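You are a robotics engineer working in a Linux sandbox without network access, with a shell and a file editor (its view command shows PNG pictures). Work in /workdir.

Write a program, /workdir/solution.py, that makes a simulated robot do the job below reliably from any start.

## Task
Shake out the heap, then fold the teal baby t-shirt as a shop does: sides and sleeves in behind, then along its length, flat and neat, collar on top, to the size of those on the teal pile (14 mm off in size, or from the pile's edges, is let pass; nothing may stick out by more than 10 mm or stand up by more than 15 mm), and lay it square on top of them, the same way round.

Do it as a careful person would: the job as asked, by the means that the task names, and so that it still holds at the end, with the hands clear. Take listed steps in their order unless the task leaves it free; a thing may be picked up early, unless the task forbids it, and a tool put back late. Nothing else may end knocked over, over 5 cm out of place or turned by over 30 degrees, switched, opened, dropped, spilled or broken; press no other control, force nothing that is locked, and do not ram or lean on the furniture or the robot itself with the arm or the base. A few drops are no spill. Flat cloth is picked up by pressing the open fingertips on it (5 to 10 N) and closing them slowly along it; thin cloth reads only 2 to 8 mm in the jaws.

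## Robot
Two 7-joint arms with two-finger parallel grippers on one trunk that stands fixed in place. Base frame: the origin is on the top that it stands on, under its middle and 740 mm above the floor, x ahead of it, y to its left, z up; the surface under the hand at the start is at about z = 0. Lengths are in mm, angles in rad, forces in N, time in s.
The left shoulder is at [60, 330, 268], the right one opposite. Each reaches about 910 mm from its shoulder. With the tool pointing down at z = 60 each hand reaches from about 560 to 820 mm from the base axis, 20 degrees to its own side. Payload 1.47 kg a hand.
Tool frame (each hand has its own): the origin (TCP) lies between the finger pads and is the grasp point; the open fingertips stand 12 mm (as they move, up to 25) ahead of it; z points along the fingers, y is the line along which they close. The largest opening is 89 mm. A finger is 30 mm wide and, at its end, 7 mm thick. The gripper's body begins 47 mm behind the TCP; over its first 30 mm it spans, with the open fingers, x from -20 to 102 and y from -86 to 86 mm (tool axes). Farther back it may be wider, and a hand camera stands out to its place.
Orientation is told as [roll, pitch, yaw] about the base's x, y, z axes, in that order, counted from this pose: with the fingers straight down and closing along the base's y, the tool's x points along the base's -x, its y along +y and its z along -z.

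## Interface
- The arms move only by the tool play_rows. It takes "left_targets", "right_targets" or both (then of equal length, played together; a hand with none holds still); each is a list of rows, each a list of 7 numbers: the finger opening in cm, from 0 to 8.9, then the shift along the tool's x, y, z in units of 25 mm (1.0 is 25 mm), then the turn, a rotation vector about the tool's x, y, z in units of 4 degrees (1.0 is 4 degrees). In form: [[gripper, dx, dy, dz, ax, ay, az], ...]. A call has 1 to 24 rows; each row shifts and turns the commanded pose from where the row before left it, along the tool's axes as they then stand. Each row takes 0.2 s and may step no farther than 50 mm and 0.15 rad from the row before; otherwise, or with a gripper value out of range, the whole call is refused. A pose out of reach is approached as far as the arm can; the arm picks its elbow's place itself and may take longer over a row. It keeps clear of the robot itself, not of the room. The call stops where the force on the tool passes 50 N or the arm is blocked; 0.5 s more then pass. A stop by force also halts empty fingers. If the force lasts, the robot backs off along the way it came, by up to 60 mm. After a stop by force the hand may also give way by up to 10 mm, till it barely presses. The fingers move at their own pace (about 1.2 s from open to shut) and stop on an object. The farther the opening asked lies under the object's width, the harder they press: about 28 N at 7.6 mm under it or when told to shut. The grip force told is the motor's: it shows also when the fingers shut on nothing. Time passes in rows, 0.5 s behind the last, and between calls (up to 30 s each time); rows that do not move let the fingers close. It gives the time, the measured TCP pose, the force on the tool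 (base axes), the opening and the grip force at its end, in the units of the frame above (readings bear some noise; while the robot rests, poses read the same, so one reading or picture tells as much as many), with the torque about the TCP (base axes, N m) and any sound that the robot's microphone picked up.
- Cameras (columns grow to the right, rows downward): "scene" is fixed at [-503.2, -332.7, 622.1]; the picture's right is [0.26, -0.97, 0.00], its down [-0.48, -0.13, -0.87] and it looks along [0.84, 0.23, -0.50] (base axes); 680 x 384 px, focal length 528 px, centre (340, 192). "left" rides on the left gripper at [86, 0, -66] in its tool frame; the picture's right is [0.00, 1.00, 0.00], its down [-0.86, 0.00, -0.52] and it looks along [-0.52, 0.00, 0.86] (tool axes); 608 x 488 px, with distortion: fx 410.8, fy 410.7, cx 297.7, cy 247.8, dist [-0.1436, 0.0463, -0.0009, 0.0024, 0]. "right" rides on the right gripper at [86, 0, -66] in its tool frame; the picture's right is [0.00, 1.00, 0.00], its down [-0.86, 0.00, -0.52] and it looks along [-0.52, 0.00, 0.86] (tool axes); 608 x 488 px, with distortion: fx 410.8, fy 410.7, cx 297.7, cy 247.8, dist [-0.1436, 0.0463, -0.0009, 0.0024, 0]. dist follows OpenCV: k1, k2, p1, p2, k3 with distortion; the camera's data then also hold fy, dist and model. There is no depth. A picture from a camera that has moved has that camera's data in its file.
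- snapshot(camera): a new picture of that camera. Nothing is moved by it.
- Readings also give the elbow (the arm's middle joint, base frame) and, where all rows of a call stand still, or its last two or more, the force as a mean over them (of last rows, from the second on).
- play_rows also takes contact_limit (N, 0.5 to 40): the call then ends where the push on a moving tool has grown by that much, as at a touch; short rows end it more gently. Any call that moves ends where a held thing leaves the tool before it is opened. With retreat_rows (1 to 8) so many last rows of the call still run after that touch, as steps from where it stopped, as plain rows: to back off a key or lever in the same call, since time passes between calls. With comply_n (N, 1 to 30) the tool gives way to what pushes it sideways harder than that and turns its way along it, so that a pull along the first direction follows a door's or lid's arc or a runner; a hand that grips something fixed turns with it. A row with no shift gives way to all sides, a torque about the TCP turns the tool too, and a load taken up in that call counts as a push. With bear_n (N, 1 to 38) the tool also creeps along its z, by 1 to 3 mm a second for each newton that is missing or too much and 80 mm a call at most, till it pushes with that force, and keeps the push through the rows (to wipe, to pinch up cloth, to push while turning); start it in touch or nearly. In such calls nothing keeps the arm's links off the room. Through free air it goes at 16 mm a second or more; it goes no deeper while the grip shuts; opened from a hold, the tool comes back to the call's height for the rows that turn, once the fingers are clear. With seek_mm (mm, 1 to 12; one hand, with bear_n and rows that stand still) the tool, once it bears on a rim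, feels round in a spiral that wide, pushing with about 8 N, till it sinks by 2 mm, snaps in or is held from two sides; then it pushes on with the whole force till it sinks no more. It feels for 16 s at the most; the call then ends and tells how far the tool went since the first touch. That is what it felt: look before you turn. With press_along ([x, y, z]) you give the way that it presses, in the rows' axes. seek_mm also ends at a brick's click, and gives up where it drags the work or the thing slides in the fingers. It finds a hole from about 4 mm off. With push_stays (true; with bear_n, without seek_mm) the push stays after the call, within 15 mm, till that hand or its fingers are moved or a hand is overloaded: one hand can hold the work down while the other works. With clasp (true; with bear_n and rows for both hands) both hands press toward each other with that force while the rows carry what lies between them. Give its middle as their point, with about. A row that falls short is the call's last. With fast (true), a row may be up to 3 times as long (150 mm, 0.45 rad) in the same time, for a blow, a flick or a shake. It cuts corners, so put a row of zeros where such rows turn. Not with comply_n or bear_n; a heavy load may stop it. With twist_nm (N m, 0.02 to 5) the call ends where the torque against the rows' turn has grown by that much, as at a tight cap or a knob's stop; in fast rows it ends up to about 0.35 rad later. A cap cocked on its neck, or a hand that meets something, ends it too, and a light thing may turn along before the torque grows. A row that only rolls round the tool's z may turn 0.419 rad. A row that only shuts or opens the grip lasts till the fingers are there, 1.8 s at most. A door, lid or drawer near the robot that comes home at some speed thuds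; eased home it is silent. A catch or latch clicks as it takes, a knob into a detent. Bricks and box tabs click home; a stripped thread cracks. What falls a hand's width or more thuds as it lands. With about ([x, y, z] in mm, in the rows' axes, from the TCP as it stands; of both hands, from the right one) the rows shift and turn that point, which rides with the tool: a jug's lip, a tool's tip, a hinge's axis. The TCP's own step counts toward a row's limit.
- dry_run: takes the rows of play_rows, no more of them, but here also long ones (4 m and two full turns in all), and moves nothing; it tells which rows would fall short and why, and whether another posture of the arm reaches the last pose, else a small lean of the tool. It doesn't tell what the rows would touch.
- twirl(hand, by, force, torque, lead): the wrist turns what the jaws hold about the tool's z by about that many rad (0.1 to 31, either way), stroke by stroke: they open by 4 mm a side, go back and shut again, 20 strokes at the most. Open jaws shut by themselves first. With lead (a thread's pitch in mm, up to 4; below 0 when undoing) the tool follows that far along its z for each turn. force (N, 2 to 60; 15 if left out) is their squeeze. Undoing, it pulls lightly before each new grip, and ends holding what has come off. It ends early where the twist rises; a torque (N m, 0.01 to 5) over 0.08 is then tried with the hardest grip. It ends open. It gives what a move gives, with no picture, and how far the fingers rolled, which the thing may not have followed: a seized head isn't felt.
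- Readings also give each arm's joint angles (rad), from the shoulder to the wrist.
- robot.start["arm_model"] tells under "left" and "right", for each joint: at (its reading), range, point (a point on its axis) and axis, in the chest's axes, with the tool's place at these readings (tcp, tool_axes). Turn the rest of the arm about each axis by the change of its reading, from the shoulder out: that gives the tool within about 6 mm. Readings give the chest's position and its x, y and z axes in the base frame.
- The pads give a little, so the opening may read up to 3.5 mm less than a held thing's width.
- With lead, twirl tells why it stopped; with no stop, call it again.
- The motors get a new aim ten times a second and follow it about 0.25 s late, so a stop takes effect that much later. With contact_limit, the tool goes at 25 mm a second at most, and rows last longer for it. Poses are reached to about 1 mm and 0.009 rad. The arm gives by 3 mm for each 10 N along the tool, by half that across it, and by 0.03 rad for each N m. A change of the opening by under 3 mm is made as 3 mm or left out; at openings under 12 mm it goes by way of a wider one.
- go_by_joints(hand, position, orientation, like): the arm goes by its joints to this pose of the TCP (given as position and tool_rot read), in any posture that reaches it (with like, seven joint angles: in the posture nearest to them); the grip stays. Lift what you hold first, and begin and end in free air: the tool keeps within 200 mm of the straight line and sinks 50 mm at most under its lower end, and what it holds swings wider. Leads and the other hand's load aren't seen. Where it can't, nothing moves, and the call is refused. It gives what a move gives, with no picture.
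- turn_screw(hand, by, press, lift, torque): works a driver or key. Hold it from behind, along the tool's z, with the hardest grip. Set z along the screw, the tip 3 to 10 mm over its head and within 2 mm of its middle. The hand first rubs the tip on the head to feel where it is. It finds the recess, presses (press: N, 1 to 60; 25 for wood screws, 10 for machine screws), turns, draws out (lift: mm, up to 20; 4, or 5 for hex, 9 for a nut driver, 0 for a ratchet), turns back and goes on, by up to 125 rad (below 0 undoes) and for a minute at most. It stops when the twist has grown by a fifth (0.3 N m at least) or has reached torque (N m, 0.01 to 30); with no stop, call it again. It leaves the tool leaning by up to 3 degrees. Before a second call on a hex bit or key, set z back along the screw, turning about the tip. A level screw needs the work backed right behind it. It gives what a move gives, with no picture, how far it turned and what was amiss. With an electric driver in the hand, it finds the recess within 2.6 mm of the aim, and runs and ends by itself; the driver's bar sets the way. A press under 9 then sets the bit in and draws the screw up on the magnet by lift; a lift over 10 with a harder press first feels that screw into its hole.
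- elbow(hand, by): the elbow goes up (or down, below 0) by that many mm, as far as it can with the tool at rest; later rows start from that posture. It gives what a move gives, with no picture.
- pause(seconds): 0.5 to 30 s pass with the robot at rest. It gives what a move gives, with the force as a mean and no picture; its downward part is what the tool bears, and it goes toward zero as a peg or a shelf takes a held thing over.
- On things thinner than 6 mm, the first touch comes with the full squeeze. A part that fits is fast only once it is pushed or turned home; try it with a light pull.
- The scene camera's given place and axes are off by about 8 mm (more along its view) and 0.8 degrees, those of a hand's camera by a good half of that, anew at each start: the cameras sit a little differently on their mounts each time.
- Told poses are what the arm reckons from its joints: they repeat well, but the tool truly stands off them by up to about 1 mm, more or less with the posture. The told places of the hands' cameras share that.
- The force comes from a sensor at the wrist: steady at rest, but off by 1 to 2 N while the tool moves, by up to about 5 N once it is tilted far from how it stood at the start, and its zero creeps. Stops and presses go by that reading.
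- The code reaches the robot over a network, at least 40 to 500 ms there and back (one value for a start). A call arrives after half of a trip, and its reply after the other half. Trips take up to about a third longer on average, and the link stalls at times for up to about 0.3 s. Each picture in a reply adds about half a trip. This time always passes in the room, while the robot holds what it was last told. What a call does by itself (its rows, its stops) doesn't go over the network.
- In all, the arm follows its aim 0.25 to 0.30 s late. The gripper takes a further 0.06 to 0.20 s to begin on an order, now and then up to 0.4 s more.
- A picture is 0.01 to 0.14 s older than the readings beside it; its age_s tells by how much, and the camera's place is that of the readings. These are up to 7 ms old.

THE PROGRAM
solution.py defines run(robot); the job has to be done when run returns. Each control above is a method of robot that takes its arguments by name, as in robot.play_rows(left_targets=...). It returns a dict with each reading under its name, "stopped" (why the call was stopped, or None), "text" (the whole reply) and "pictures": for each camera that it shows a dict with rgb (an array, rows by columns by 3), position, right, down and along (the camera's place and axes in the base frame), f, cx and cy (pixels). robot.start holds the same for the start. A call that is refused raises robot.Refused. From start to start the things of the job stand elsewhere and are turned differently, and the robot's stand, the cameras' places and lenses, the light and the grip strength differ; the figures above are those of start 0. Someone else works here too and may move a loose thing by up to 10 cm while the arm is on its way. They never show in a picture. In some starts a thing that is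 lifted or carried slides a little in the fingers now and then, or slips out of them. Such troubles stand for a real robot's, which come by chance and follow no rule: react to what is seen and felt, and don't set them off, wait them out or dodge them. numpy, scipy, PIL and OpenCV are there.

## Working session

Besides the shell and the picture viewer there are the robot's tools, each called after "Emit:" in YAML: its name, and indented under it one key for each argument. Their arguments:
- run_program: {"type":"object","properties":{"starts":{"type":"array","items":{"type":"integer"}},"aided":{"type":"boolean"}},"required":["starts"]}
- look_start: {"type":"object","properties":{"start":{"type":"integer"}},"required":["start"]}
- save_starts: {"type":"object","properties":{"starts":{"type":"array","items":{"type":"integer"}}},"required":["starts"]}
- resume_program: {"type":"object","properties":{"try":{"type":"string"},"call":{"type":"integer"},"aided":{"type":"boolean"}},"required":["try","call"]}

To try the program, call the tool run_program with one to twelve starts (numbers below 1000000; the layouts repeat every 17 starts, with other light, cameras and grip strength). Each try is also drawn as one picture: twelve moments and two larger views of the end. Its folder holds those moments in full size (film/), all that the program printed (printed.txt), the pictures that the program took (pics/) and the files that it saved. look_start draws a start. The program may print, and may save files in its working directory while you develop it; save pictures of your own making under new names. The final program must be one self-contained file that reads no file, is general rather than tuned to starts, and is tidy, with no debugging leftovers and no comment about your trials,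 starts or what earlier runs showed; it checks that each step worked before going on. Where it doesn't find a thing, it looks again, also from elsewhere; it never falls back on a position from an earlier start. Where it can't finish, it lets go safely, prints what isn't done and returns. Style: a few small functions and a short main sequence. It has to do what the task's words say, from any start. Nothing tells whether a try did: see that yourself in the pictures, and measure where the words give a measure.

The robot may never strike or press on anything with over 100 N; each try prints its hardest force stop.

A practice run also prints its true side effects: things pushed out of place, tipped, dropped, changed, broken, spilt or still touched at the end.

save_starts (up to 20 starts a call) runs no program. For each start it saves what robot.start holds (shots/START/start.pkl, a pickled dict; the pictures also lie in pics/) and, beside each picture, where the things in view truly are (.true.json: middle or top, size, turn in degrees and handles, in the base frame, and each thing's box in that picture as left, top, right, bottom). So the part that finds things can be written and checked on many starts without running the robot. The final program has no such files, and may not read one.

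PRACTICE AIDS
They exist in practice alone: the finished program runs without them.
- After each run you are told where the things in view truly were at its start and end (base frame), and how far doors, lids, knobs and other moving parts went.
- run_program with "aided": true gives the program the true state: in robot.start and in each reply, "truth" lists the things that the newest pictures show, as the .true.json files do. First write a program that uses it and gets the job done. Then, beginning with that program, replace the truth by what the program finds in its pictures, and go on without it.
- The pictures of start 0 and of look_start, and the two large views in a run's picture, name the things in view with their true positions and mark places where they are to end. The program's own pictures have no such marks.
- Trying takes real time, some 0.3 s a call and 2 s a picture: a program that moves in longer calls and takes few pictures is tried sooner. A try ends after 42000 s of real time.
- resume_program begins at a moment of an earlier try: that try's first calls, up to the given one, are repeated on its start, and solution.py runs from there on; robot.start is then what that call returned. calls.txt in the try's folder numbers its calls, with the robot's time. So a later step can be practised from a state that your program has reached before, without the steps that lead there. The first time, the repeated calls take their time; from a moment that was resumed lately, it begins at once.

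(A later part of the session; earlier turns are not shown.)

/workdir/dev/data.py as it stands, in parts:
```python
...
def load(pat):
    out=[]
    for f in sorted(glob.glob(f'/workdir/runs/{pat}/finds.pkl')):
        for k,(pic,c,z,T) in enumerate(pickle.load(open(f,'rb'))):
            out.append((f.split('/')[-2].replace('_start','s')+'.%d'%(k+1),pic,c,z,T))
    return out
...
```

```bash
cd /workdir; tail -8 runs/031_start8/log.txt | cut -c1-1200; echo; tail -8 runs/031_start12/log.txt | cut -c1-260; echo; tail -3 runs/031_start0/log.txt | cut -c1-260; echo; grep -A12 "^strip" runs/031_start10/log.txt | cut -c1-260
```

```text
  mv swing left [260, 460, 340, 180, 0, 89] dt1.7 J[-0.6, -0.8, -0.0, 2.4, -0.0, 1.6, -0.6] 
   truth [[86, -142, 2], [119, -129, 2], [216, -157, 5], [98, -33, 6]] [217, -61, 8] 0.23 top 108.0 corners [[53, -35, 13], [51, -167, 14], [209, -166, 6], [217, -61, 8]]
   piles [([191, -510, 30], 26), ([196, -498, 10], 23)]
find 1 [ 189. -511.] 24590 whole up hem None misfit 54.2
  mv t=53.2 real=87 l cmd[260, 460, 430, 180, 0, 89] got[260, 460, 429] yaw180 w88.8 F[0, 0, 0] r cmd[132, -516, 289, 180, 20, 89] got[132, -516, 289] yaw180 w88.8 F[0, 0, 1] 
  mv t=54.1 real=88 l cmd[260, 460, 430, 180, 0, 89] got[260, 460, 430] yaw180 w88.8 F[0, 0, 0] r cmd[163, -466, 260, 180, 24, 89] got[163, -465, 260] yaw180 w88.8 F[0, 0, 1] 
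  SETBACK the right hand fell short by 15 mm | time_s: 55.3 left_position: [259.6, 459.8, 339.9] left_tool_rot: [0.003, 0.002, 3.14] left_ft_force: [0.4, -0.2, 0.4] left_wrist_torque: [0.03, 0.05, 0.0] left_gripper_width: 88.8 left_finger_force: 0.2 left_joint angles: [-0.534, -0.824, -0.028, 2.384, -0.016, 1.581, -0.555] left_elbow: [-95.2, 240.1, 506.0] right_position: [162.7, -465.6, 244.9] right_tool_rot: [-0.004, 0.417, 3.138] right_ft_force: [-0.2, 0.7, 1.0] right_wrist_torque: [-0.11, 0.04, -0.02] right_gripper_width: 88.8 right_finger_force: 0.1 right_joint angles: [-1.552, -1.382, -0.005, 2.902, 0.412, 1.613, -1.531] right_elbow: [54.1, -52.1, 374.0] right hand out of reach, approached as far as the arm can: row 2 (row 2: the arm would meet the robot's body; short by 15.0 mm and 0.0 rad) left joints allow a turn about the tool's z of: [4.363, -5.411] right joints allow a turn about the tool's z of: [1.92, 0.0] chest position [-0.534, -0.824, -0.028, 2.384, -0.016, 1.581, -0.555] [-1.552, -1.382, -0.005, 2.902, 0.412, 1.613, -1.531]
  mv t=55.3 real=89 l cmd[260, 460, 340, 180, 0, 89] got[260, 460, 340] yaw180 w88.8 F[0, 0, 0] r cmd[163, -466, 230, 180, 24, 89] got[163, -466, 245] yaw180 w88.8 F[0, 1, 1] 

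find 9 [255.  -9.] 56507 whole  hem None misfit 47.1
strip [343. 167.] [[-87, 80], [-86, 82], [-87, 84], [-84, 84], [-83, 83], [-83, 82], [-87, 82], [-90, 83]]
  assign least -4 {'left': [404.0, 52.0, 25.0, 268.0], 'right': [399.0, -76.0, 25.0, 88.0]}
  mv t=250.4 real=1572 l cmd[199, -30, 430, 180, 20, 89] got[199, -30, 430] yaw180 w88.3 F[0, 1, 0] r cmd[260, -460, 340, 180, 0, 89] got[260, -461, 340] yaw180 w88.3 F[0, 0, 0] 
  mv swing left [404, 52, 430, 268, 0, 34] dt2.0 J[0.8, -0.1, -0.1, 1.5, -0.0, 1.7, 2.2] 
  mv swing right [399, -76, 260, 88, 0, 34] dt4.0 J[0.4, -0.2, 0.2, 2.1, 0.0, 1.2, 2.2] 
  mv t=257.9 real=1576 l cmd[404, 52, 130, 268, 0, 34] got[404, 52, 131] yaw-92 w33.6 F[0, 0, 0] r cmd[399, -76, 130, 88, 0, 34] got[400, -77, 131] yaw88 w34.0 F[0, 0, 0] 
  mv t=261.7 real=1595 l cmd[387, 52, 25, 268, 0, 0] got[389, 51, 28] yaw-92 w4.3 F[2, 0, 5] r cmd[382, -76, 25, 88, 0, 0] got[384, -75, 29] yaw88 w0.4 F[2, 0, 6] 

find 8 [270.  22.] 52084 whole  hem None misfit 53.3
strip [332. 160.] [[-86, 75], [-82, 76], [-81, 79], [-80, 80], [-80, 80], [-80, 81], [-80, 82], [-78, 83]]
  assign least -17 None

strip [335. 164.] [[-81, 84], [-83, 87], [-83, 86], [-83, 83], [-82, 82], [-81, 82], [-82, 82], [-78, 77]]
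  assign least 2 {'left': [388.0, 65.0, 25.0, 273.0], 'right': [394.0, -63.0, 25.0, 93.0]}
  mv t=223.4 real=1512 l cmd[189, -34, 430, 180, 20, 89] got[188, -34, 430] yaw180 w88.9 F[0, 0, 1] r cmd[260, -460, 340, 180, 0, 89] got[260, -460, 340] yaw180 w88.9 F[0, 0, 0] 
  mv swing left [388, 65, 430, 273, 0, 34] dt2.2 J[0.7, -0.1, 0.0, 1.6, 0.0, 1.7, 2.3] 
  mv swing right [394, -63, 260, 93, 0, 34] dt4.0 J[0.5, -0.2, 0.2, 2.1, 0.0, 1.2, 2.2] 
  mv t=231.3 real=1516 l cmd[388, 65, 130, 273, 0, 34] got[387, 65, 130] yaw-87 w33.8 F[0, 0, 0] r cmd[394, -63, 130, 93, 0, 34] got[394, -62, 130] yaw93 w33.4 F[0, 0, 0] 
  mv t=235.6 real=1541 l cmd[371, 64, 25, 273, 0, 0] got[374, 63, 29] yaw-87 w6.1 F[2, 0, 7] r cmd[377, -63, 25, 93, 0, 0] got[380, -61, 30] yaw93 w2.7 F[2, 0, 9] 
  mv t=238.7 real=1572 l cmd[159, 54, 44, 273, 0, 0] got[158, 54, 45] yaw-87 w4.9 F[0, 0, 0] r cmd[165, -74, 44, 93, 0, 0] got[164, -73, 44] yaw93 w2.3 F[0, 0, 0] 
  mv t=241.3 real=1592 l cmd[133, 53, 154, 273, 0, 24] got[132, 53, 154] yaw-87 w23.9 F[0, 0, 0] r cmd[139, -75, 154, 93, 0, 24] got[139, -75, 155] yaw93 w23.9 F[0, 0, 0] 
  mv t=243.1 real=1596 l cmd[133, 53, 260, 273, 0, 24] got[133, 53, 261] yaw-87 w23.9 F[0, 0, 0] r cmd[139, -75, 430, 93, 0, 24] got[139, -75, 430] yaw93 w24.3 F[0, 0, 0] 
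  mv swing right [260, -460, 430, 180, 0, 89] dt4.5 J[-0.6, -0.7, -0.0, 2.1, -0.0, 1.8, -0.6] 
  mv swing left [147, -8, 260, 180, 20, 89] dt2.1 J[1.6, -0.5, -0.1, 2.4, -0.4, 1.2, 1.7] 
  mv t=250.9 real=1601 l cmd[147, -8, 239, 180, 20, 89] got[146, -8, 238] yaw180 w76.8 F[0, 0, 1] r cmd[260, -460, 340, 180, 0, 89] got[260, -460, 340] yaw180 w81.7 F[0, 0, 0] 
```

```bash
cd /workdir; python3 - <<'EOF'
import json,glob
f=sorted(glob.glob('shots/11/pics/*.true.json'))
for g in f:
    t=json.load(open(g)); t=t['things'] if isinstance(t,dict) else t
    for x in t:
        if 'shirt' in x['name']: print(g[-22:],x)
EOF
ls runs/031_start11/pics | tail -5
for s in 1 3 4 5 6 9 10 11 12; do grep -A9 "^strip" runs/031_start$s/log.txt | grep "mv t" | sed -n '3p' | cut -c1-250 | sed 's/cmd\[[^]]*\]//g'; done; python3 - <<'EOF'
import pickle,numpy as np
s=pickle.load(open('/workdir/shots/11/start.pkl','rb'))
m=s['arm_model']['right']
print(m)
EOF
```

```text
ics/000_left.true.json {'name': 'teal baby t-shirt', 'centre': [133.0, -106.0, 32.0], 'corners': [[53.0, -35.0, 13.0], [52.0, -167.0, 14.0], [209.0, -166.0, 6.0], [217.0, -61.0, 8.0]], 'top_z': 108.0, 'own_corners': [[86.0, -141.0, 2.0], [119.0, -129.0, 2.0], [216.0, -157.0, 5.0], [98.0, -33.0, 6.0]], 'lies_open': 0.23, 'neck': [217.0, -61.0, 8.0]}
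ics/000_left.true.json {'name': 'folded baby t-shirt', 'centre': [227.0, -591.0, 30.0], 'size': [163.0, 178.0, 20.0], 'yaw': -102.0, 'tilt': 0, 'foot_top_z': [20.0, 40.0]}
ics/000_left.true.json {'name': 'folded baby t-shirt', 'centre': [235.0, -597.0, 10.0], 'size': [163.0, 178.0, 20.0], 'yaw': -105.0, 'tilt': 0, 'foot_top_z': [-2.0, 22.0]}
cs/000_right.true.json {'name': 'teal baby t-shirt', 'centre': [133.0, -106.0, 32.0], 'corners': [[53.0, -35.0, 13.0], [52.0, -167.0, 14.0], [209.0, -166.0, 6.0], [217.0, -61.0, 8.0]], 'top_z': 108.0, 'own_corners': [[86.0, -141.0, 2.0], [119.0, -129.0, 2.0], [216.0, -157.0, 5.0], [98.0, -33.0, 6.0]], 'lies_open': 0.23, 'neck': [217.0, -61.0, 8.0]}
cs/000_right.true.json {'name': 'folded baby t-shirt', 'centre': [227.0, -591.0, 30.0], 'size': [163.0, 178.0, 20.0], 'yaw': -102.0, 'tilt': 0, 'foot_top_z': [20.0, 40.0], 'box': [112, -14, 269, 27]}
cs/000_right.true.json {'name': 'folded baby t-shirt', 'centre': [235.0, -597.0, 10.0], 'size': [163.0, 178.0, 20.0], 'yaw': -105.0, 'tilt': 0, 'foot_top_z': [-2.0, 22.0], 'box': [106, -14, 277, 37]}
cs/000_scene.true.json {'name': 'teal baby t-shirt', 'centre': [133.0, -106.0, 32.0], 'corners': [[53.0, -35.0, 13.0], [52.0, -167.0, 14.0], [209.0, -166.0, 6.0], [217.0, -61.0, 8.0]], 'top_z': 108.0, 'own_corners': [[86.0, -141.0, 2.0], [119.0, -129.0, 2.0], [216.0, -157.0, 5.0], [98.0, -33.0, 6.0]], 'lies_open': 0.23, 'neck': [217.0, -61.0, 8.0], 'box': [313, 242, 412, 315]}
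cs/000_scene.true.json {'name': 'folded baby t-shirt', 'centre': [227.0, -591.0, 30.0], 'size': [163.0, 178.0, 20.0], 'yaw': -102.0, 'tilt': 0, 'foot_top_z': [20.0, 40.0]}
cs/000_scene.true.json {'name': 'folded baby t-shirt', 'centre': [235.0, -597.0, 10.0], 'size': [163.0, 178.0, 20.0], 'yaw': -105.0, 'tilt': 0, 'foot_top_z': [-2.0, 22.0]}
204_right.png
208_right.json
208_right.png
213_right.json
213_right.png
  mv t=279.7 real=1595 l  got[390, 73, 29] yaw-89 w4.5 F[2, 0, 8] r  got[391, -52, 29] yaw91 w3.2 F[2, 1, 7] 
  mv t=241.9 real=1511 l  got[369, 76, 28] yaw-89 w4.8 F[2, 1, 7] r  got[371, -50, 29] yaw91 w4.5 F[1, -2, 10] 
  mv t=208.0 real=1503 l  got[382, 65, 29] yaw-88 w4.5 F[2, 0, 7] r  got[387, -59, 29] yaw92 w5.1 F[2, 0, 7] 
  mv t=272.6 real=1622 l  got[385, 93, 29] yaw-85 w4.0 F[1, 0, 8] r  got[393, -33, 28] yaw94 w2.2 F[2, 0, 5] 
  mv t=230.0 real=1512 l  got[383, 52, 30] yaw-90 w5.2 F[2, 0, 7] r  got[381, -73, 29] yaw90 w4.0 F[2, 1, 7] 
  mv t=265.0 real=1613 l  got[390, 63, 29] yaw-88 w4.8 F[2, 0, 6] r  got[393, -62, 29] yaw92 w4.0 F[2, 1, 7] 
  mv t=235.6 real=1541 l  got[374, 63, 29] yaw-87 w6.1 F[2, 0, 7] r  got[380, -61, 30] yaw93 w2.7 F[2, 0, 9] 
  mv t=228.2 real=1506 l  got[378, 59, 30] yaw-89 w5.3 F[2, 1, 8] r  got[381, -66, 29] yaw91 w4.4 F[2, 0, 7] 
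  mv t=261.7 real=1595 l  got[389, 51, 28] yaw-92 w4.3 F[2, 0, 5] r  got[384, -75, 29] yaw88 w0.4 F[2, 0, 6] 
{'at': [-1.12382, -0.40631, 0.51627, 2.08026, 0.19844, 1.42349, 2.46894], 'range': [[-3.05433, 3.05433], [-2.02458, 2.05949], [-3.05433, 3.05433], [-0.05236, 3.15905], [-3.05433, 3.05433], [-1.65806, 3.10669], [-3.05433, 3.05433]], 'point': [[60.0, -330.0, 0.0], [60.0, -330.0, 0.0], [9.9, -225.6, 269.2], [51.4, -252.2, 287.2], [334.7, -458.3, 311.7], [334.7, -458.3, 311.7], [394.0, -505.7, 214.6]], 'axis': [[0.0, 0.0, 1.0], [0.9017, 0.4323, 0.0], [-0.1709, 0.3564, 0.9186], [0.5882, 0.7849, -0.1951], [0.7735, -0.6164, -0.1479], [0.6232, 0.7821, -0.0002], [-0.0009, 0.0005, -1.0]], 'slides': [False, False, False, False, False, False, False], 'tcp': [393.9, -505.6, 64.8], 'tool_axes': [[-1.0, 0.0003, 0.0009], [0.0003, 1.0, 0.0005], [-0.0009, 0.0005, -1.0]]}
```

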